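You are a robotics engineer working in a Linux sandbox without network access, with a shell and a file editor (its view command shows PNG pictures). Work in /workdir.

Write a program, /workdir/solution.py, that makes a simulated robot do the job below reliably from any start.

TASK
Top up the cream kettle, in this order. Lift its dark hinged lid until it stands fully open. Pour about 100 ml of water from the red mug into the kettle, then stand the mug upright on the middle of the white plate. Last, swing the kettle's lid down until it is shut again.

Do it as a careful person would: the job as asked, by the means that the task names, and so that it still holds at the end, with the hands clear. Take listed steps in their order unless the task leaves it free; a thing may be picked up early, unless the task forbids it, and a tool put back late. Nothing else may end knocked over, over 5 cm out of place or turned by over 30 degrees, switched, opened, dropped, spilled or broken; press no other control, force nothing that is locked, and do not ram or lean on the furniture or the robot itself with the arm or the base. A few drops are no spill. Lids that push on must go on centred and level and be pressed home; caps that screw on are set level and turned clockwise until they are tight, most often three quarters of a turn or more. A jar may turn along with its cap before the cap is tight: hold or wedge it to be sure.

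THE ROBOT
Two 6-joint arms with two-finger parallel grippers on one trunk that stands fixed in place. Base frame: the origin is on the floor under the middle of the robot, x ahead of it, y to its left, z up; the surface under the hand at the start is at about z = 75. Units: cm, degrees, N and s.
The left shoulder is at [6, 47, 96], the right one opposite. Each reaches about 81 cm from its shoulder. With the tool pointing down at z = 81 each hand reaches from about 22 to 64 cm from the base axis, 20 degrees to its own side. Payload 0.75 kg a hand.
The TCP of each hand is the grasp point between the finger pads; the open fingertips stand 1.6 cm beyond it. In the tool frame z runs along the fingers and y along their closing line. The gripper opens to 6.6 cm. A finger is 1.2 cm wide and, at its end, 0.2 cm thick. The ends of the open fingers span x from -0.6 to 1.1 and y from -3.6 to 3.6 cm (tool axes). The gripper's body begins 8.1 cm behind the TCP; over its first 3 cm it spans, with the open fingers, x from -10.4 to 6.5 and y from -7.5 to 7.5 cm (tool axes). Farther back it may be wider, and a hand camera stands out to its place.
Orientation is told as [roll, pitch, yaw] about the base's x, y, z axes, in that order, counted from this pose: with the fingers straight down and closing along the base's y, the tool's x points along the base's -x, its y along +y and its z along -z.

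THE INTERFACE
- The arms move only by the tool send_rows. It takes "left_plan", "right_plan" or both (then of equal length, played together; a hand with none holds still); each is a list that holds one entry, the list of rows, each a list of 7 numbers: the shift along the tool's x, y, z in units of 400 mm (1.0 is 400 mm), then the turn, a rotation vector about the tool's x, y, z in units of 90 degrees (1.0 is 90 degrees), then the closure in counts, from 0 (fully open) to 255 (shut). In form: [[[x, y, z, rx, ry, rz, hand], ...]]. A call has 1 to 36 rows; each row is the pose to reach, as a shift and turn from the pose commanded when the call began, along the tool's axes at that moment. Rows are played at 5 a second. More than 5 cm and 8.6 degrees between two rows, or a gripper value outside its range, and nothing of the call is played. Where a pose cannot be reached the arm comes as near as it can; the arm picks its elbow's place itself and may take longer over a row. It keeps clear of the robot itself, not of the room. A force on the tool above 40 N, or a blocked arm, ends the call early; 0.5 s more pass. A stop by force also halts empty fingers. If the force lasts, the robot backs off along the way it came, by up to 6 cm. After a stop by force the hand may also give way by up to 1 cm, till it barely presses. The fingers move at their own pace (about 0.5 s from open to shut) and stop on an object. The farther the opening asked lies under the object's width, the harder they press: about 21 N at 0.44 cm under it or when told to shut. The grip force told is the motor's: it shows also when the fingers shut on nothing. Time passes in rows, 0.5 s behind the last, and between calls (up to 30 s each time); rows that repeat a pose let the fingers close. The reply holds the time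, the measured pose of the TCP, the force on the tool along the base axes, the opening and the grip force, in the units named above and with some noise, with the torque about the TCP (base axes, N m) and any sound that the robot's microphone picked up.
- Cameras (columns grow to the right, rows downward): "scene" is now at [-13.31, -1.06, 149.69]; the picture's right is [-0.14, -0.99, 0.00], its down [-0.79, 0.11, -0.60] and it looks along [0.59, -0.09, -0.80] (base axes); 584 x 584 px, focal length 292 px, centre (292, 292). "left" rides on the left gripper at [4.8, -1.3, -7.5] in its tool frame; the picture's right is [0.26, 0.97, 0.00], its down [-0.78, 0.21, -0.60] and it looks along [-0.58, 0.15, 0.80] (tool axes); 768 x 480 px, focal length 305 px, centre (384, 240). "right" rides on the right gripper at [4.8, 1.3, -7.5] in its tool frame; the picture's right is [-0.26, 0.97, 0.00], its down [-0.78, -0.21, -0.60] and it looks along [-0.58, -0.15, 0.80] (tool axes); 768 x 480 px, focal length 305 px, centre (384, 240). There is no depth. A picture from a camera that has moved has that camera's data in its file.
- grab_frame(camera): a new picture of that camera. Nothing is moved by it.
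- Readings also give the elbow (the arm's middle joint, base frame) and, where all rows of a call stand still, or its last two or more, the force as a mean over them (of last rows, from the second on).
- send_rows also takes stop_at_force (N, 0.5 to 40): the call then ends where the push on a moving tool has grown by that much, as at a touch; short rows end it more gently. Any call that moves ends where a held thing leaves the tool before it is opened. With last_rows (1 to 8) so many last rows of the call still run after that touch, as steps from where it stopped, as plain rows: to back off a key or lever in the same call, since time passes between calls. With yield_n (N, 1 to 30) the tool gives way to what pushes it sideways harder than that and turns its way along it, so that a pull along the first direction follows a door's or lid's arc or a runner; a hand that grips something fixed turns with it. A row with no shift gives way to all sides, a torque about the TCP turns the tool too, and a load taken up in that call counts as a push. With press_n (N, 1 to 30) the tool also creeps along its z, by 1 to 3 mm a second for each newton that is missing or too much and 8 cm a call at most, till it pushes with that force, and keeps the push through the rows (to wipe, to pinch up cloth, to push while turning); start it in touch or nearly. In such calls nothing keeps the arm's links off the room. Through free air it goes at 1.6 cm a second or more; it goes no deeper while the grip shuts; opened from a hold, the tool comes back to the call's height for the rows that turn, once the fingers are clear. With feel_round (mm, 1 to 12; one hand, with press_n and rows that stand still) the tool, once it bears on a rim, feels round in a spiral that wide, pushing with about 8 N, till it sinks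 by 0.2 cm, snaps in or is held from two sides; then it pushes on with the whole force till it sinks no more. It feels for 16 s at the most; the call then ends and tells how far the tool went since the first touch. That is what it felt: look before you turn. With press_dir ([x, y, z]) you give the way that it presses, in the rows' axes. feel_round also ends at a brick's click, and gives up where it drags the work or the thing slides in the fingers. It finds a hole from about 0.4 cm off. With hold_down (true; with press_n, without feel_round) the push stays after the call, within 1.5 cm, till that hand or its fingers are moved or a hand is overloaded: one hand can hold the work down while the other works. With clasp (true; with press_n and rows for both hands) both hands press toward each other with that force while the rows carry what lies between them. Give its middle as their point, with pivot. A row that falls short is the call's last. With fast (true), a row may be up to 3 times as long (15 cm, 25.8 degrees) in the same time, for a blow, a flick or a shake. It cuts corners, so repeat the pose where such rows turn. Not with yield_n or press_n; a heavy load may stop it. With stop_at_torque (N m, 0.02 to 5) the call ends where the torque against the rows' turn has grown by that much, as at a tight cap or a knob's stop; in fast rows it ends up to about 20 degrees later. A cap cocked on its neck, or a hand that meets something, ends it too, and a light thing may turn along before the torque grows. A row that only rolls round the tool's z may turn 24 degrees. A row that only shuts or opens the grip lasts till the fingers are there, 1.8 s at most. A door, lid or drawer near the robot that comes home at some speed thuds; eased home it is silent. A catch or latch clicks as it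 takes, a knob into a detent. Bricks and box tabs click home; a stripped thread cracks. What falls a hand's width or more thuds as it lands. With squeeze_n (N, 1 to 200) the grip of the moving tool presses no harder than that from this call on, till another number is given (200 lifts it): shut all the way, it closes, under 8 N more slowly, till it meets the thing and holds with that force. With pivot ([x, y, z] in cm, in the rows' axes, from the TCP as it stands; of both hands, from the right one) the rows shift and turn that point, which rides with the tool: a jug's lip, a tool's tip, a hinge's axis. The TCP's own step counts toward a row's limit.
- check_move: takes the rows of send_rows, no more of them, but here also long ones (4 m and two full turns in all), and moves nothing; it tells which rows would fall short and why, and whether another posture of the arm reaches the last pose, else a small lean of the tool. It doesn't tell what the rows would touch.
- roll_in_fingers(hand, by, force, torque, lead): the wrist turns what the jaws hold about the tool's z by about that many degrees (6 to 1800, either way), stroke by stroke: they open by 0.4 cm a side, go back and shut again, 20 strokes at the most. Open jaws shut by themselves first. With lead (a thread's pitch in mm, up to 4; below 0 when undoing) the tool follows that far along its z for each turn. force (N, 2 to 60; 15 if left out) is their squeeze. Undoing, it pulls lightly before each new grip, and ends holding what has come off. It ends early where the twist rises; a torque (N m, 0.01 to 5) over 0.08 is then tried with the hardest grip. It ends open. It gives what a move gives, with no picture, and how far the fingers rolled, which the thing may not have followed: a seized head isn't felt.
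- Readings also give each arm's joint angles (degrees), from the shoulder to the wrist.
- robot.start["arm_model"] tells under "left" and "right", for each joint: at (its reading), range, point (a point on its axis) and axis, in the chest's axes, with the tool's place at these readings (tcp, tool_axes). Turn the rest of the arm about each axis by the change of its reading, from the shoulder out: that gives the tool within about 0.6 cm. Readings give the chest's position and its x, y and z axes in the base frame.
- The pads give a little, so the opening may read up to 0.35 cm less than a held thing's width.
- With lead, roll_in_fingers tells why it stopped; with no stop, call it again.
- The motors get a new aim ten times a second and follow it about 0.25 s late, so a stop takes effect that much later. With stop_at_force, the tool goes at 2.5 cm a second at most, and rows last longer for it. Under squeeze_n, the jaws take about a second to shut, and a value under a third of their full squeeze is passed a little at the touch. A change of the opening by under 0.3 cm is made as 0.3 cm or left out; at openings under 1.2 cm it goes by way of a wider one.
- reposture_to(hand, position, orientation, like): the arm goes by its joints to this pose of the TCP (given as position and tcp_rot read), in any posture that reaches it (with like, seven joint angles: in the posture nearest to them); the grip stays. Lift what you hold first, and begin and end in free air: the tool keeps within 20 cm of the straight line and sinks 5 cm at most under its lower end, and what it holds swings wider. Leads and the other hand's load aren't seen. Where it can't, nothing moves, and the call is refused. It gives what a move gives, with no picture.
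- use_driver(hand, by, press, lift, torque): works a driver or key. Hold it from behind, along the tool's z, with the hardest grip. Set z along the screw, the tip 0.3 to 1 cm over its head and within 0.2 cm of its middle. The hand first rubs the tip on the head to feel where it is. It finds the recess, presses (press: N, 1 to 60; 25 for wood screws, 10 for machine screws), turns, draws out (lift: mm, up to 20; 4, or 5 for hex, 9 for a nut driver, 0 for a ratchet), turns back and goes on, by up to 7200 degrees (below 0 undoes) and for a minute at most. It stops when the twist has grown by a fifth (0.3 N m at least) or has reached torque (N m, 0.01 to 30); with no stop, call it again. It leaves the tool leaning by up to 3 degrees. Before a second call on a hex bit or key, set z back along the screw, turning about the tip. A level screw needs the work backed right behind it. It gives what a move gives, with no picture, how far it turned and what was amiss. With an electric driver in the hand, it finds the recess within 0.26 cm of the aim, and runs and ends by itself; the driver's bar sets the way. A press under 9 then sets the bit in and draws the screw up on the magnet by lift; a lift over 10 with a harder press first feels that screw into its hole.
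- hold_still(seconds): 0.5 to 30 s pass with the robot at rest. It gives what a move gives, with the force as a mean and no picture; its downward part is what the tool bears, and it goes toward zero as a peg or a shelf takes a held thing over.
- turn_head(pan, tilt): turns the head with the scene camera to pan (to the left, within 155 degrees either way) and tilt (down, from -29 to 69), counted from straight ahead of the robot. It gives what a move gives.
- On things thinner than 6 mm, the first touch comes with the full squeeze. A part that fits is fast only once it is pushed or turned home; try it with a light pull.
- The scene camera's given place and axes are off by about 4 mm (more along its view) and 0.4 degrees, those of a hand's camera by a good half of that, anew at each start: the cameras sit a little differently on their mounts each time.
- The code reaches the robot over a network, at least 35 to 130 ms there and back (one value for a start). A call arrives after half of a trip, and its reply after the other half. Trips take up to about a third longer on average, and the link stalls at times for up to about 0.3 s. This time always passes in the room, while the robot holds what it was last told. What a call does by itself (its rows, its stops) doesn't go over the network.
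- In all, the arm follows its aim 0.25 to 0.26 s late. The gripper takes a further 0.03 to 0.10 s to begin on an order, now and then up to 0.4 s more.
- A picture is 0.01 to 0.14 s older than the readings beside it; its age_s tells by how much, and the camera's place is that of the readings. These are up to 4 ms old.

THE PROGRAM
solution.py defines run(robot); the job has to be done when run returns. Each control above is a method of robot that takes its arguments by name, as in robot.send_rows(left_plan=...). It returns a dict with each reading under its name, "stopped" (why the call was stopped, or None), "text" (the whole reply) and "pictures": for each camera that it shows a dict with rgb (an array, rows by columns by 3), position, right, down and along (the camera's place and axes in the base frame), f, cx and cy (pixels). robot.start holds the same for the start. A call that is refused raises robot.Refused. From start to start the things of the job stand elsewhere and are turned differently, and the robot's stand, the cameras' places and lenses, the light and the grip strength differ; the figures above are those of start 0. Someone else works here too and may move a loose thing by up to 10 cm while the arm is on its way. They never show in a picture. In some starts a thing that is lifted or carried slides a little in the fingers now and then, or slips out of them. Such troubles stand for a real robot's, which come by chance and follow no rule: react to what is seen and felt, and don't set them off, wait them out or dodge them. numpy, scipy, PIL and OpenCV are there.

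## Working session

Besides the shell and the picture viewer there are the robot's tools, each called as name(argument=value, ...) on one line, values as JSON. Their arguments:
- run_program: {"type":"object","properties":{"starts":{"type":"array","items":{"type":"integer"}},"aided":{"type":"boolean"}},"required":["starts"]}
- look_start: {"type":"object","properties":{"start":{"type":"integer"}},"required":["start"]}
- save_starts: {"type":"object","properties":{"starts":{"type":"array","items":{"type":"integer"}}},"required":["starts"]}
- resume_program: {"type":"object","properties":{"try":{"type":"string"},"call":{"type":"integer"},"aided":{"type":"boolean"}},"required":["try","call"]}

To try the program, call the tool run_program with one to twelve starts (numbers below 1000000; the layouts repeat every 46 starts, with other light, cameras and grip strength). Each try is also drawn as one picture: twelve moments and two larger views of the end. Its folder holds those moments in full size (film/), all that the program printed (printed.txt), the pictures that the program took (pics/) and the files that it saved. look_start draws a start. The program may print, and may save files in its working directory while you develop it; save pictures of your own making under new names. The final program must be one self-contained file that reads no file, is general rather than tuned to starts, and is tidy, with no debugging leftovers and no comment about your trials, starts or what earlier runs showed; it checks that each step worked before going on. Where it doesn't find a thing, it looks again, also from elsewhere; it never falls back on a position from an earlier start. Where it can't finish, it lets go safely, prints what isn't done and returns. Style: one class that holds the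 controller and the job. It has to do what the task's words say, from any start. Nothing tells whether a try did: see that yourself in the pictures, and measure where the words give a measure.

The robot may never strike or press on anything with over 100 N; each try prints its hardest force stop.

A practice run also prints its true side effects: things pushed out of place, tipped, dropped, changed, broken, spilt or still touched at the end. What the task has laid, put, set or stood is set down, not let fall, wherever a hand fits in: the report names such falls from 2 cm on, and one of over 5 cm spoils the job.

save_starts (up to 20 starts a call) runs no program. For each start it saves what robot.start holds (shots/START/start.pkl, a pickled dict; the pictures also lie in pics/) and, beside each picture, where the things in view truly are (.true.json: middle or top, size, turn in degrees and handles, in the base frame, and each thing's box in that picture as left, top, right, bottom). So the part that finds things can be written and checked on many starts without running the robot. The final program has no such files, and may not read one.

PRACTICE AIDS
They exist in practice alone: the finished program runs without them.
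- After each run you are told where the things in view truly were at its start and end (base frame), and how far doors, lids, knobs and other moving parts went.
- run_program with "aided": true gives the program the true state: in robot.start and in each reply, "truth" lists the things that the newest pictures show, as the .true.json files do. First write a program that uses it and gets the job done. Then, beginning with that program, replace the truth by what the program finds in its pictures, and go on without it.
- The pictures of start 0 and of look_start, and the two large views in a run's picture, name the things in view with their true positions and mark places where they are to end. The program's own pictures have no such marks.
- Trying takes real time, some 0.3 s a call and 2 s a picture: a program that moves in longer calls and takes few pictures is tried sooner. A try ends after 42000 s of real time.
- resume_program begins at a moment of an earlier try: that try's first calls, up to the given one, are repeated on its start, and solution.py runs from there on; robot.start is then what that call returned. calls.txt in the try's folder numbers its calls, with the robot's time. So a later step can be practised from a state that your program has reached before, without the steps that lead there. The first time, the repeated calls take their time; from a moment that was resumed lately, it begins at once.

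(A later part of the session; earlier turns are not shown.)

View /workdir/v/a.png

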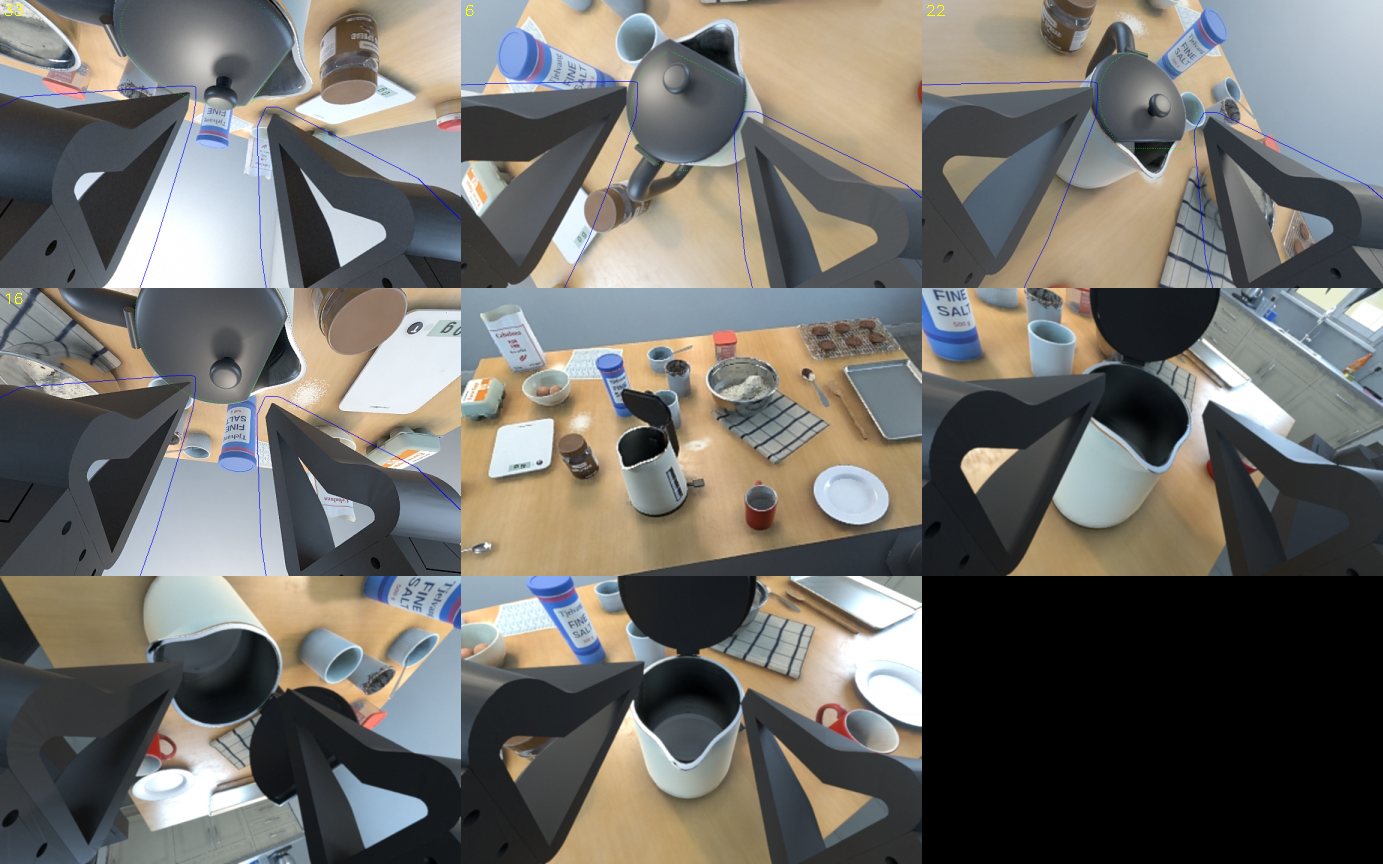

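```bash
cd /workdir && wc -l src/*.py dev/*.py && cat src/a_geom.py src/b_arm.py
```

```text
   212 src/a_geom.py
   104 src/b_arm.py
   219 src/c_vision.py
   105 src/d_plan.py
   218 src/e_ctrl.py
    27 src/f_lid.py
    53 dev/base.py
    14 dev/c1.py
    21 dev/c2.py
    18 dev/c3.py
    17 dev/c4.py
    39 dev/dev2.py
    26 dev/e1.py
    28 dev/e10.py
    16 dev/e11.py
    20 dev/e12.py
    29 dev/e2.py
    26 dev/e3.py
    33 dev/e4.py
    30 dev/e5.py
    29 dev/e6.py
    21 dev/e7.py
    19 dev/e8.py
    19 dev/e9.py
    20 dev/f1.py
    15 dev/f2.py
    10 dev/f3.py
    71 dev/harness.py
    19 dev/hv.py
    10 dev/k1.py
     8 dev/k2.py
     9 dev/k3.py
    25 dev/kin.py
     5 dev/lay.py
   117 dev/lib.py
    11 dev/lp.py
    10 dev/q.py
     8 dev/t1.py
    18 dev/t2.py
    21 dev/t3.py
    23 dev/t4.py
     8 dev/t5.py
    18 dev/t_hand.py
     7 dev/t_scene.py
    10 dev/tile.py
    44 dev/vt.py
    19 dev/w1.py
    10 dev/z1.py
     8 dev/z2.py
    19 dev/z3.py
     7 dev/z4.py
     8 dev/z5.py
    10 dev/z6.py
     8 dev/z7.py
  1919 total
"""Top up the kettle: open its lid, pour 100 ml from the mug, stand the mug on the plate, shut the lid.

Lengths are in cm and angles in degrees. A pose is a 4 x 4 matrix, and most helpers also take arrays of them.
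The frames of the kettle, the mug and the plate lie in the middle of the rim, x toward the handle and z up.
"""
import itertools

import cv2
import numpy as np
from scipy import ndimage, optimize
from scipy.sparse.csgraph import dijkstra
from scipy.spatial import cKDTree
from scipy.spatial.transform import Rotation, Slerp

X, Y, Z = np.eye(3)
POUR_ML = 100.0
TABLE_Z = 75.0

KETTLE_HEIGHT, KETTLE_R, SPOUT_X = 19.6, 5.8, -8.15
LID_R, LID_CUT_X, LID_OPEN, LID_AJAR = 5.93, -4.25, 82.0, 3.0
HINGE, KNOB, KNOB_R = np.array([5.8, 0, 0.3]), np.array([-1.6, 0, 2.6]), 1.25
MUG_HEIGHT, MUG_R, MUG_GLAZE_R, MUG_INNER_R, MUG_DEPTH = 9.5, 3.9, 3.78, 3.4, 8.9
PLATE_HEIGHT, PLATE_R, PLATE_WELL = 2.2, 10.0, 0.8
DARK, PALE, RED, NOT_RED, WOOD = range(5)


# ---------------------------------------------------------------- geometry

def length(v):
    return np.linalg.norm(v, axis=-1)


def unit(v):
    return np.asarray(v, float) / length(v)[..., None]


def wrap(angle):
    return (angle + 180.0) % 360.0 - 180.0


def ramp(value, low, high):
    return np.clip((value - low) / (high - low), 0, 1)


def heading(angle):
    a = np.radians(angle)
    return np.stack([np.cos(a), np.sin(a), np.zeros_like(a)], -1)


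def bearing(v):
    return np.degrees(np.arctan2(v[..., 1], v[..., 0]))


def shift(direction, distance=1.0):
    vector = np.asarray(distance)[..., None] * direction
    pose = np.tile(np.eye(4), vector.shape[:-1] + (1, 1))
    pose[..., :3, 3] = vector
    return pose


def turn(axis, angle):
    cross = np.pad(np.cross(np.eye(3), axis), (0, 1))
    a = np.radians(angle)[..., None, None]
    return np.eye(4) + np.sin(a) * cross + (1 - np.cos(a)) * cross @ cross


def twist(vector):
    """The turn that a rotation vector stands for."""
    return turn(unit(vector + 1e-12), length(vector))


def twist_of(pose):
    return Rotation.from_matrix(pose[..., :3, :3]).as_rotvec(degrees=True)


def spot(pose):
    return pose[..., :3, 3]


def attitude(pose):
    return shift(-spot(pose)) @ pose


def yaw_of(pose):
    return bearing(pose[..., :3, 0])


def tilt_of(pose):
    return np.degrees(np.arccos(np.clip(pose[..., 2, 2], -1, 1)))


def upright(position, yaw):
    return shift(position) @ turn(Z, yaw)


def invert(pose):
    return np.linalg.inv(pose)


def place(pose, points):
    return points @ np.swapaxes(pose[..., :3, :3], -1, -2) + spot(pose)[..., None, :]


def paces(poses, step, swing):
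    """How far along a path each of its poses lies, in paces of step cm or swing degrees."""
    moves = invert(poses[:-1]) @ poses[1:]
    return np.r_[0, np.cumsum(np.maximum(length(spot(moves)) / step, length(twist_of(moves)) / swing) + 1e-6)]


def resample(poses, marks, wanted):
    wanted = np.clip(wanted, marks[0], marks[-1])
    result = shift(np.column_stack([np.interp(wanted, marks, column) for column in spot(poses).T]))
    result[:, :3, :3] = Slerp(marks, Rotation.from_matrix(poses[:, :3, :3]))(wanted).as_matrix()
    return result


def subdivide(poses, step, swing):
    marks = paces(poses, step, swing)
    return resample(poses, marks, np.linspace(0, marks[-1], int(marks[-1]) + 2))


def combinations(*choices):
    return np.array(list(itertools.product(*choices)), float).T


# ---------------------------------------------------------------- shapes, as clouds of surface points

def circle(radius, z=0.0, start=0.0, end=360.0, count=120):
    return radius * heading(np.linspace(start, end, count, endpoint=False)) + z * Z


def polyline(corners, gap):
    corners = np.asarray(corners, float)
    run = np.r_[0, np.cumsum(length(np.diff(corners, axis=0)))]
    at = np.linspace(0, run[-1], int(run[-1] / gap) + 2)
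    return np.column_stack([np.interp(at, run, column) for column in corners.T])


def lathe(profile, gap):
    return np.vstack([circle(r, z, count=int(2 * np.pi * r / gap) + 1) for r, z in polyline(profile, gap)])


def tube(corners, radius, gap):
    """A round bar along a line of (x, z) corners."""
    line = polyline([(x, 0, z) for x, z in corners], gap)
    side = np.cross(unit(np.gradient(line, axis=0)), Y)
    return np.vstack([line + a * side + b * Y for a, b, _ in circle(radius, count=int(2 * np.pi * radius / gap) + 1)])


def box(xs, ys, zs, gap):
    axes = [np.linspace(a, b, int(np.ceil(abs(b - a) / gap)) + 1) for a, b in (xs, ys, zs)]
    points = np.stack(np.meshgrid(*axes), -1).reshape(-1, 3)
    return points[((points == points.min(0)) | (points == points.max(0))).any(1)]


def painted(*parts):
    return np.vstack([p for p, _ in parts]), np.concatenate([np.full(len(p), colour) for p, colour in parts])


def lid_pose(angle):
    """The lid's pose in the kettle's frame."""
    return shift(HINGE) @ turn(Y, angle) @ shift(-HINGE)


def lid_shape(gap):
    dome = lathe([(0, 1.35), (2.5, 1.2), (4.5, 0.8), (LID_R, 0.35), (LID_R, 0.05), (0, 0.05)], gap)
    knob = lathe([(0, 0.45), (0.9, 0.45), (KNOB_R, 0), (0.4, -0.6), (0.4, -1.3)], gap)
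    return np.vstack([dome[dome[:, 0] > LID_CUT_X], KNOB + knob])


def with_spout(points):
    """Draws points of the kettle's round wall out into its spout."""
    beak = ramp(np.abs(bearing(points)), 138, 180) ** 1.6 * ramp(points[:, 2], -5, 0)
    return points + np.outer(beak, (SPOUT_X + KETTLE_R) * X)


def kettle_shape(gap, lid_angle=None):
    body = with_spout(lathe([(KETTLE_R, 0), (7.6, -18.0)], gap))
    handle = tube([(6, -1.8), (9.8, -1.4), (11.6, -2.4), (12.4, -4.5), (12.5, -12.5), (11.4, -14.6), (7.5, -15.8)], 1.15, gap)
    parts = [(body, PALE), (lathe([(7.75, -18.2), (7.75, -KETTLE_HEIGHT)], gap), DARK), (handle, DARK)]
    if lid_angle is not None:
        mouth = np.vstack([body[body[:, 2] > -gap / 2] * share for share in np.arange(0.9, 0, -gap / 8)])
        parts += [(mouth, DARK), (place(lid_pose(lid_angle), lid_shape(gap)), DARK)]
    return painted(*parts)


def mug_shape(gap):
    handle = tube([(3.9, -1.7), (5.6, -1.4), (6.7, -2.3), (7.0, -3.8), (6.2, -5.8), (3.9, -7.6)], 0.75, gap)
    return painted((lathe([(MUG_R, -0.2), (MUG_R, -MUG_HEIGHT), (0, -MUG_HEIGHT)], gap), RED), (handle, RED),
                   (lathe([(MUG_GLAZE_R, 0), (0, 0)], gap), NOT_RED))


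def plate_shape(gap):
    return painted((lathe([(PLATE_R, 0), (6, PLATE_WELL - PLATE_HEIGHT), (0, PLATE_WELL - PLATE_HEIGHT)], gap), PALE))


def finger_shape(side, opening, gap):
    """One finger in the tool's frame: a wedge that widens from its tip toward the rail."""
    slices = []
    for z in np.r_[np.arange(1.6, -4.2, -gap), np.arange(-4.2, -7.6, -gap)]:
        t = min(1.0, (1.6 - z) / 5.8)
        slices.append(box((-0.35 - 1.95 * t, 0.85 + 1.5 * t), (0, 0.2 + 2.2 * t), (z, z), gap))
    return (np.vstack(slices) + opening / 2 * Y) * [1, side, 1]


def hand_shape(gap, opening=None):
    """The rail, the motor, the wrist, the camera brackets and, given their opening, the fingers."""
    parts = [box((-3.3, 2), (-7.5, 7.5), (-9.8, -7.5), gap), box((-3.5, 2.5), (-3, 3), (-23, -9.8), gap),
             box((-10.6, -3.5), (-2.6, 2.6), (-13.3, -9.3), gap), box((2, 6.5), (-2.8, 2.8), (-9.2, -7), gap)]
    return np.vstack(parts + [finger_shape(side, opening, gap / 2) for side in (-1, 1) if opening is not None])


# ---------------------------------------------------------------- the arms and the room round them

SHOULDERS = {"left": np.array([6.0, 47.0, 96.0]), "right": np.array([6.0, -47.0, 96.0])}
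UPPER_ARM, FOREARM, WRIST_TO_TCP, UPPER_ARM_KINK = 30.585, 30.0, 19.98, 11.24
LOWEST = np.array([-175, -104, 2, -175, 6, -175])  # the wrist is kept bent one way, off its singular pose
HIGHEST = np.array([175, 70, 178, 175, 126, 175])
JOINT_PLAY = np.array([0.25, 1.05, 0.45, 0.4, 0.35, 0.4])  # how far friction holds each joint behind its command
JOINT_SAG = np.array([0, -0.3, 0, 0, 0, 0])  # and how far the arm's weight does
FULL_OPENING = 6.6
TRUNK_FRONT, TRUNK_TOP = 19.0, 84.0
DOWN = turn(Y, 180)


def joints_of(hand, tool):
    wrist = spot(tool) - WRIST_TO_TCP * tool[..., :3, 2] - SHOULDERS[hand]
    reach = length(wrist)

    def corner(near, far):
        return np.degrees(np.arccos(np.clip((near ** 2 + reach ** 2 - far ** 2) / (2 * near * reach), -1, 1)))

    slope = np.degrees(np.arccos(wrist[..., 2] / reach))
    upper, fore = slope - corner(UPPER_ARM, FOREARM) - UPPER_ARM_KINK, slope + corner(FOREARM, UPPER_ARM)
    rest = turn(Y, -fore) @ turn(Z, -bearing(wrist)) @ tool
    return np.stack([bearing(wrist), upper, fore - upper,
                     bearing(rest[..., :2, 2]), tilt_of(rest), bearing(rest[..., 2, :2] * [-1, 1])], -1)


def tool_of(hand, joints):
    waist, shoulder, elbow, roll, bend, spin = np.moveaxis(joints, -1, 0)
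    return (shift(SHOULDERS[hand]) @ turn(Z, waist) @ turn(Y, shoulder + UPPER_ARM_KINK) @ shift(Z, UPPER_ARM)
            @ turn(Y, elbow - UPPER_ARM_KINK) @ shift(Z, FOREARM)
            @ turn(Z, roll) @ turn(Y, bend) @ turn(Z, spin) @ shift(Z, WRIST_TO_TCP))


def unease(margin):
    """The cost of a margin: none from 1 on, and growing without bound as it shrinks to nothing."""
    return np.where(margin > 0, (1 / np.clip(margin, 1e-3, 1) - 1) ** 2, np.inf)


def strain(hand, tools):
    """The cost of poses for being near full stretch, a joint's limit, or the hand meeting its own forearm."""
    joints = joints_of(hand, tools)
    forearm = turn(Z, -joints[..., 5]) @ turn(Y, -joints[..., 4])
    bracket = place(np.swapaxes(forearm, -1, -2), np.array([[-10.6, -2.6, 6.7], [-10.6, 2.6, 6.7]]))
    margins = [ramp(joints[..., 2], 39, 58),
               ramp(np.minimum(joints - LOWEST, HIGHEST - joints).min(-1), 0, 16),
               ramp(length(np.maximum(bracket, [-np.inf, -np.inf, 0])).min(-1), 4, 7)]
    return unease(np.array(margins)).sum(0)


def crowding(room, tools, body, wanted):
    """The cost of poses for bringing a cloud nearer than wanted to the room's things, the table or the trunk."""
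    points = place(tools, body)
    trunk = np.hypot(np.maximum(points[..., 0] - TRUNK_FRONT, 0), np.maximum(points[..., 2] - TRUNK_TOP, 0))
    gaps = np.min([room.query(points, distance_upper_bound=wanted)[0], points[..., 2] - TABLE_Z, trunk], 0)
    return unease(ramp(gaps.min(-1), 0.8, wanted))


def route(hand, start, goal, room, body, mug_in_tool=None):
    """A clear path between two poses through a random web of waypoints; a held mug is kept from tipping."""
    rng, count = np.random.default_rng(0), 160
    to_wrist = shift(Z, -WRIST_TO_TCP)
    ends = np.array([start, goal]) @ to_wrist
    share = rng.uniform(0, 1, count)
    like = attitude(resample(ends, [0, 1], rng.uniform(-0.5, 1.5, count)))
    if mug_in_tool is None:
        level = np.tile(DOWN, (count, 1, 1))
    else:
        level = turn(Z, yaw_of(like @ mug_in_tool)) @ attitude(invert(mug_in_tool))
    like[::2] = level[::2]
    spin = turn(Z, rng.uniform(-180, 180, count) * rng.choice([0, 0.3, 1], count))
    scatter = rng.normal([0, 0, 4], 6, (count, 3))
    nodes = np.concatenate([ends, shift(spot(resample(ends, [0, 1], share)) + scatter) @ spin @ like])
    nodes = nodes[(strain(hand, nodes @ invert(to_wrist)) < 2) | (np.arange(count + 2) < 2)]
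    joints = joints_of(hand, nodes @ invert(to_wrist))
    costs = length((joints[:, None] - joints) * [1, 1, 0.6, 0.3, 0.4, 0.2]) + 3

    def leg(a, b):
        return subdivide(nodes[[a, b]], 1.5, 4) @ invert(to_wrist)

    def hardship(tools):
        if np.abs(np.diff(joints_of(hand, tools), axis=0)).max() > 30:
            return np.inf
        if mug_in_tool is not None and tilt_of(tools @ mug_in_tool).max() > 5 + tilt_of([start, goal] @ mug_in_tool).max():
            return np.inf
        each = strain(hand, tools) + crowding(room, tools, body, 5.0)
        at_an_end = np.min([length(spot(tools) - spot(end)) + length(twist_of(invert(end) @ tools)) / 4 for end in (start, goal)], 0) < 3
        return 4 * np.where(at_an_end, np.minimum(each, 10), each).sum()

    judged = set()
    while True:
        total, before = dijkstra(costs, indices=0, return_predecessors=True)
        if total[1] > 2000:
            raise RuntimeError(f"the {hand} arm has no clear way")
        legs = [(before[1], 1)]
        while legs[0][0]:
            legs.insert(0, (before[legs[0][0]], legs[0][0]))
        if judged.issuperset(legs):
            return [leg(a, b) for a, b in legs]
        for a, b in set(legs) - judged:
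            costs[a, b] = costs[b, a] = costs[a, b] + hardship(leg(a, b))
            judged.update([(a, b), (b, a)])
```

```bash
cd /workdir && cat src/c_vision.py src/d_plan.py
```

```text
# ---------------------------------------------------------------- pictures

def project(view, points):
    """Pixel places (column, row) of points; the middle of the first pixel is (0, 0)."""
    ray = np.asarray(points) - view["position"]
    scale = view["f"] / np.maximum(ray @ view["along"], 0.3)
    return np.stack([view["cx"] - 0.5 + ray @ view["right"] * scale, view["cy"] - 0.5 + ray @ view["down"] * scale], -1)


def sample(image, pixels):
    """Values of a one-channel image at pixel places, NaN outside it."""
    return ndimage.map_coordinates(image, [pixels[..., 1], pixels[..., 0]], order=1, cval=np.nan)


def level_grid(centre, half, cell):
    steps = np.arange(-half, half + cell / 2, cell)
    return centre + steps[:, None, None] * X + steps[None, :, None] * Y


def colour_maps(view):
    """How much of each of the five colours every pixel has, with the wooden table as the reference."""
    rgb = view["rgb"].astype(np.float32)
    table = project(view, level_grid(np.array([50, 0, TABLE_Z]), 40, 1.0)).reshape(-1, 2)
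    seen = np.column_stack([sample(rgb[..., k], table) for k in range(3)])
    wood = seen[seen[:, 0] > 1.25 * seen[:, 2] + 8]
    if len(wood) > 50:
        rgb *= np.array([185, 148, 100], np.float32) / np.median(wood, 0)
    r, g, b = rgb.transpose(2, 0, 1)
    grey = 1 - ramp((r - b) / (r + b + 20), 0.1, 0.22)
    red = ramp((r - g) / (r + g + 20), 0.17, 0.33)
    light = ramp(g, 85, 125)
    return np.stack([(1 - light) * np.maximum(grey, 1 - ramp(r, 50, 90)) * (1 - red), light * grey, red, 1 - red,
                     (1 - grey) * (1 - red) * ramp(r, 50, 90)])


def render(view, points, colours):
    """The pixels that a painted cloud covers and the colour of the nearest point in each."""
    pixels = np.rint(project(view, points)).astype(int)
    order = np.argsort(points @ view["along"])
    _, first = np.unique(pixels[order, 0] * 100003 + pixels[order, 1], return_index=True)
    return order[first]


def agreement(view, maps, points, colours):
    """The share of the points (last but one axis) that show their colour."""
    pixels = project(view, points)
    total = sum(np.nan_to_num(sample(maps[c], pixels[..., colours == c, :])).sum(-1) for c in np.unique(colours))
    return total / len(colours)


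def outline_share(view, points, colours):
    """The share of a painted cloud's outline along which the picture has an edge."""
    shown = render(view, points, colours)
    pixels = np.rint(project(view, points[shown])).astype(int)
    corner = pixels.min(0) - 6
    mask = np.zeros((pixels.max(0) - corner + 7)[::-1], np.uint8)
    mask[pixels[:, 1] - corner[1], pixels[:, 0] - corner[0]] = 1
    mask = cv2.morphologyEx(mask, cv2.MORPH_CLOSE, np.ones((3, 3), np.uint8))
    rows, columns = np.nonzero(mask > cv2.erode(mask, np.ones((3, 3), np.uint8)))
    down, right = np.gradient(ndimage.gaussian_filter(mask.astype(float), 1.5))
    normals = unit(np.column_stack([right[rows, columns], down[rows, columns]]) + 1e-9)
    probes = np.column_stack([columns, rows]) + corner
    step = [np.nan_to_num(sample(c, probes + 1.5 * normals) - sample(c, probes - 1.5 * normals))
            for c in np.log(view["rgb"].astype(np.float32) + 20).transpose(2, 0, 1)]
    return ramp(np.abs(step).max(0), 0.08, 0.25).mean()


def match_shape(view, maps, shape, position, yaws):
    """Slides and turns an upright shape near a place till it covers most of its colours."""
    points, colours = shape

    def slide(start, yaw, half, cell):
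        turned = place(turn(Z, yaw), points)
        shown = render(view, start + turned, colours)
        places = level_grid(start, half, cell).reshape(-1, 3)
        shares = agreement(view, maps, places[:, None] + turned[shown], colours[shown])
        return {"score": (shares.max() - 0.25) * len(shown), "share": shares.max(), "at": places[shares.argmax()], "yaw": yaw}

    def best_of(start, some_yaws, half, cell):
        return max((slide(start, yaw, half, cell) for yaw in some_yaws), key=lambda found: found["score"])

    best = best_of(slide(position, yaws[0], 3.0, 0.6)["at"], yaws, 1.0, 0.5)
    if len(yaws) > 1:
        best = best_of(best["at"], best["yaw"] + np.arange(-8, 9, 2), 0.6, 0.2)
    best = slide(best["at"], best["yaw"], 0.5, 0.1)
    pose = upright(best["at"], best["yaw"])
    return {"pose": pose, "score": best["score"], "quality": best["share"] * outline_share(view, place(pose, points), colours)}


def likely_places(view, maps, shape, height, ring, count):
    """Places on the table where the picture shows the round part of a shape and little of its colour beside it."""
    points, colours = shape
    places = level_grid(np.array([50, 0, TABLE_Z + height]), 62, 1.0)[25:92]
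    middle = places[33, 62]
    shown = render(view, middle + points, colours)
    shown = shown[np.hypot(points[shown, 0], points[shown, 1]) < ring - 1.5]
    shown = shown[::len(shown) // 150 + 1]
    score = np.min([agreement(view, maps, places[:, :, None] + points[part], colours[part])
                    for part in (shown[colours[shown] == c] for c in np.unique(colours[shown]))], 0)
    around = circle(ring, count=24)
    score -= 0.5 * agreement(view, maps, places[:, :, None] + around, np.full(24, colours[shown].min()))
    peaks = np.argwhere(score == ndimage.maximum_filter(score, 9))
    return [places[i, j] for i, j in sorted(peaks, key=lambda ij: -score[ij[0], ij[1]])[:count]]


def find_shape(view, maps, shape, height, ring, yaws):
    """The best match for an upright shape anywhere on the table."""
    matches = [match_shape(view, maps, shape, position, yaws) for position in likely_places(view, maps, shape, height, ring, 4)]
    return max(matches, key=lambda match: match["quality"])


def silhouette(view, points, margin):
    """The pixels that a convex cloud covers."""
    mask = np.zeros(view["rgb"].shape[:2], np.uint8)
    cv2.fillConvexPoly(mask, cv2.convexHull(project(view, points).astype(np.int32)), 1)
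    return cv2.dilate(mask, np.ones((2 * margin + 1,) * 2, np.uint8)) > 0


def finger_mask(view, tool, opening):
    """Where a hand camera sees its own fingers."""
    fingers = [finger_shape(side, opening, 0.6) for side in (-1, 1)]
    return np.any([silhouette(view, place(tool, finger[(finger[:, 2] > back) & (finger[:, 2] < front)]), 10)
                   for finger in fingers for back, front in ((-4.3, 2), (-7, -4.1))], 0)


def brightness(view):
    """A picture in which the lid is dark against the kettle and the table."""
    image = np.log(view["rgb"].astype(np.float32) + 15) @ np.float32([1.3, 0, -0.75])
    return np.where(view["hidden"], np.nan, cv2.GaussianBlur(image, (0, 0), 0.8))


def warmth(view):
    """A picture in which white glaze is dark against the mug's red and the table."""
    image = np.log(view["rgb"].astype(np.float32) + 15) @ np.float32([1.2, -0.6, -0.6])
    return np.where(view["hidden"], np.nan, cv2.GaussianBlur(image, (0, 0), 0.8))


def edge(points, sign=1.0):
    """An edge along points that run anticlockwise from above; sign 1: the feature grows outward, 0: either way."""
    return np.column_stack([points, unit(np.gradient(points, axis=0)), np.full(len(points), sign)])


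def search_edges(view, feature, edges, pose, reach, scales=(1.0,)):
    """Moves a level outline over the picture, by scales nearer and farther too, to where it meets the most edges."""
    cell = 0.15
    plan = sample(feature, project(view, level_grid(spot(pose), reach + 12, cell)))
    slopes = [np.nan_to_num(s) for s in np.gradient(cv2.GaussianBlur(plan, (0, 0), 1.2))]
    slopes = [s - cv2.GaussianBlur(s, (0, 0), 3.0) for s in slopes]
    slopes = [s / (np.hypot(*slopes) + 0.06) for s in slopes]
    points = place(attitude(pose), edges[:, :3])
    outward = np.cross(place(attitude(pose), edges[:, 3:6]), Z) * edges[:, 6:]
    middle, span, half = len(plan) // 2, int(reach / cell), int(12 / cell)
    best = (-1.0, spot(pose))
    for scale in scales:
        cells = tuple((np.rint(points[:, :2] * scale / cell).astype(int) + half).T)
        score = 0
        for slope, part in zip(slopes, outward.T):
            kernel = np.zeros((2 * half + 1,) * 2, np.float32)
            np.add.at(kernel, cells, part)
            score = score + cv2.filter2D(slope.astype(np.float32), -1, kernel)
        score = score[middle - span:middle + span + 1, middle - span:middle + span + 1]
        seen = spot(pose) + np.r_[(np.array(np.unravel_index(score.argmax(), score.shape)) - span) * cell, 0]
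        best = max(best, (score.max(), view["position"] + (seen - view["position"]) / scale), key=lambda b: b[0])
    return shift(best[1]) @ attitude(pose)


def fit_edges(view, feature, edges, pose, leeway, widths=(0.6, 0.35, 0.2, 0.12)):
    """Draws a pose onto the picture's edges, searching ever narrower bands.

    leeway tells how freely it may shift and turn. Returns the pose and the share of the edges in view that were met.
    """
    def posed(change):
        return pose @ shift(change[:3]) @ twist(change[3:])

    def misses(change):
        return ((project(view, place(posed(change), edges[:, :3])) - found) * normals).sum(1)

    def residuals(change):
        miss = misses(change) / (band / 5)
        return np.r_[weight * np.sign(miss) * band / 5 * np.sqrt(np.log1p(miss ** 2)), 3 * change / leeway]

    change = np.zeros(6)
    for width in widths:
        now = posed(change)
        pixels = project(view, place(now, edges[:, :3]))
        along = unit(project(view, place(now, edges[:, :3] + 0.01 * edges[:, 3:6])) - pixels)
        normals = np.column_stack([-along[:, 1], along[:, 0]])
        band = max(3.0, width * view["f"] / length(spot(now) - view["position"]))
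        steps = np.arange(-band, band + 0.01, 0.25)
        probes = pixels[:, None] + steps[:, None] * normals[:, None]
        rise = np.nan_to_num(sample(feature, probes + normals[:, None]) - sample(feature, probes - normals[:, None]))
        rise = ndimage.gaussian_filter(rise, (0.6, 1.5))
        rise = np.where(edges[:, 6:] == 0, np.abs(rise), rise * edges[:, 6:])
        found = pixels + steps[rise.argmax(1), None] * normals
        weight = ramp(rise.max(1), 0.025, 0.08)
        change = optimize.least_squares(residuals, change, max_nfev=25).x
    in_view = max(np.isfinite(sample(feature, pixels)).sum(), 0.3 * len(edges))
    return posed(change), np.sum(weight * (np.abs(misses(change)) < max(1.5, band / 3))) / in_view


def handle_turn(view, mug):
    """How far the mug's handle is turned from where its pose has it."""
    points = mug_shape(0.5)[0]
    body = silhouette(view, place(mug, points[points[:, 0] <= MUG_R]), 4)
    red, green = view["rgb"].astype(np.float32).transpose(2, 0, 1)[:2]
    evidence = np.where(body | view["hidden"], 0, ramp((red - green) / (red + green + 20), 0.13, 0.26) - 0.4)
    turns = np.arange(-180, 180, 3.0)
    scores = np.nan_to_num(sample(evidence, project(view, place(mug @ turn(Z, turns), points[points[:, 0] > 5])))).mean(1)
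    return turns[np.argmax(ndimage.gaussian_filter1d(scores, 1, mode="wrap") - np.abs(turns) / 2000)]


MUG_RIM = edge(circle(MUG_GLAZE_R))
PLATE_RIM = edge(circle(PLATE_R))
KETTLE_RIM = edge(with_spout(circle(KETTLE_R, 0, 25, 335)), 0)
LID_EDGES = np.vstack([edge(circle(LID_R, 0.3, -132, 132)),
                       edge(polyline([(LID_CUT_X, 3.6, 0.4), (LID_CUT_X, -3.6, 0.4)], 0.2), 0)])
LOOSE, STANDING, IN_HAND = np.array([[9, 9, 9, 6, 6, 10], [9, 9, 0.3, 0.7, 0.7, 10], [1, 0.15, 1, 8, 30, 10]])


# ---------------------------------------------------------------- grips and paths

PAD = np.array([0.2, 0, 0.7])
RIM_DEPTH = 1.7
BACK = shift(Z, -4.5)
KNOB_OPENING, FORK_OPENING, RIM_OPENING = 4.6, 5.6, 3.2


def path_strain(hand, paths):
    """The worst strain along each path; a path on which a joint would have to go the other way round is ruled out."""
    jumps = np.abs(np.diff(joints_of(hand, paths), axis=-2)).max((-1, -2))
    return np.where(jumps < 100, strain(hand, paths).max(-1), np.inf)


def cheapest(costs, further_cost, limit=12.0):
    """The index and total of the cheapest choice under a limit; further costs are worked out only while they matter."""
    best = None, limit
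    for index in np.argsort(costs):
        if costs[index] >= best[1]:
            break
        best = min(best, (index, costs[index] + further_cost(index)), key=lambda choice: choice[1])
    return best


def knob_grip(lid_angle, swivel, lean_shut, lean_open):
    """The tool on the lid's knob, in the kettle's frame; the knob may pivot between the pads as the lid rises."""
    lean = lean_shut + (lean_open - lean_shut) * ramp(lid_angle, 0, LID_OPEN)
    return lid_pose(lid_angle) @ shift(KNOB) @ turn(Z, swivel) @ DOWN @ turn(Y, lean) @ shift(-PAD)


def plan_knob(hand, kettle, swing):
    """The best (swivel, lean_shut, lean_open) for taking the lid by its knob through a swing, and its cost."""
    leans = range(-50, 51, 10)
    grips = combinations(range(0, 360, 10), leans, leans)
    paths = kettle @ knob_grip(np.linspace(0, swing, 8), *grips[..., None])
    paths = np.concatenate([paths[:, :1] @ BACK, paths, paths[:, -1:] @ BACK], 1)
    pivoting = np.abs(grips[2] - grips[1])
    costs = path_strain(hand, paths) + (pivoting / 60) ** 2 + ((grips[1] - 10) / 45) ** 2 + (grips[2] / 55) ** 4
    room, body = cKDTree(place(kettle, kettle_shape(0.7)[0])), hand_shape(2.0)
    index, cost = cheapest(costs, lambda i: crowding(room, paths[i], body, 4.0).max(), 6.0)
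    return (None, np.inf) if index is None else (grips[:, index], cost)


def fork_path(side, shutting):
    """The open fingers astride the lid's front edge, in the kettle's frame: the lower one goes in at the spout.

    Each stage gives the lid's angle, the lower fingertip's x and z in the lid's frame, and the fingers' slope. To
    shut the lid the fork sits deeper, so that the upper finger draws it over.
    """
    gap = [(LID_AJAR, -8.5, 4.3, 55), (LID_AJAR, -5.4, 0.4, 55), (LID_AJAR, -3.7, -1.2, 55), (14, -2.2, -1.5, 50)]
    if shutting:
        stages = (gap + [(45, -1.6, -0.5, 50), (LID_OPEN, 1.0, -0.9, 55), (LID_OPEN, -6.5, -2.2, 55)])[::-1]
    else:
        stages = gap + [(45, -1.6, 0, 42), (LID_OPEN + 2, -2.0, 0, 35), (LID_OPEN, -5.0, -3.5, 35)]
    angle, x, z, slope = ndimage.zoom(np.array(stages, float), ((6 * len(stages) - 5) / len(stages), 1), order=1).T
    tips = spot(lid_pose(angle) @ shift(X, x) @ shift(Z, z))
    return (shift(tips) @ turn(Y, 90 + slope) @ shift(np.array([-FORK_OPENING / 2, 0, -1.6])) @ turn(Z, 90 * side)
            @ shift(X, -PAD[0]))


def rim_grip(azimuth, side, lean):
    """The tool pinching the mug's wall, in the mug's frame; a positive lean brings the camera over the mug."""
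    return (turn(Z, azimuth) @ shift(np.array([(MUG_R + MUG_INNER_R) / 2, 0, -RIM_DEPTH])) @ turn(Z, 90 * side)
            @ DOWN @ turn(Y, lean) @ shift(X, -PAD[0]))


def pouring(tilt, aim, lip, extra_height):
    """The mug in the kettle's frame, tipped toward a heading over the point of its rim at the azimuth lip."""
    slope = np.radians(np.maximum(tilt, 30))
    height = extra_height + np.maximum(4.3 / np.tan(slope) + 2.4 / np.sin(slope), 3.5)
    return (shift(X, -0.8) @ turn(Z, aim) @ shift(X, -1.5) @ shift(Z, height) @ turn(Y, tilt)
            @ shift(X, -MUG_R) @ turn(Z, -lip))


def viewpoints(hand, thing, camera_in_tool, room, count):
    """Tool poses from which the hand camera sees a thing, with the wrist in postures as unlike as can be."""
    around, slant, roll = combinations(range(0, 360, 30), (10, 25, 40, 55), range(0, 360, 30))
    tools = (thing @ turn(Z, around) @ turn(Y, slant) @ shift(Z, 19) @ DOWN @ turn(Z, roll) @ turn(X, -10)
             @ invert(camera_in_tool))
    tools = tools[strain(hand, tools) < 0.5]
    tools = tools[crowding(room, tools, hand_shape(2.0, FULL_OPENING), 6.0) < 0.1]
    if len(tools) < count:
        raise RuntimeError(f"the {hand} hand can't get a look")
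    postures = joints_of(hand, tools) * [0, 0, 0, 1, 1.5, 0.4]
    chosen = [length(postures - postures.mean(0)).argmin()]
    while len(chosen) < count:
        chosen.append(length(postures[:, None] - postures[chosen]).min(1).argmax())
    return tools[sorted(chosen, key=lambda index: postures[index, 5])]


def fit_offsets(hand, joints, seen_from_tool, guess):
    """The joints' zero errors and the camera's shift that make sightings of a standing thing agree, and the misses."""
    def sightings(x):
        return tool_of(hand, joints + x[:6]) @ shift(x[6:]) @ seen_from_tool

    def residuals(x):
        poses = sightings(x)
        middle, yaws = spot(poses).mean(0), wrap(yaw_of(poses) - yaw_of(guess))
        return np.r_[(spot(poses) - middle).ravel() / 0.15, (middle - spot(guess)) / [1.0, 1.0, 0.1],
                     np.degrees(poses[:, :2, 2]).ravel() / 3, yaws / 8, x / [2.5, 0.7, 0.7, 4, 2, 2.5, 0.25, 0.25, 0.3]]

    x = optimize.least_squares(residuals, np.zeros(9), loss="soft_l1").x
    return x[:6], x[6:], length(spot(sightings(x)) - np.median(spot(sightings(x)), 0))
```

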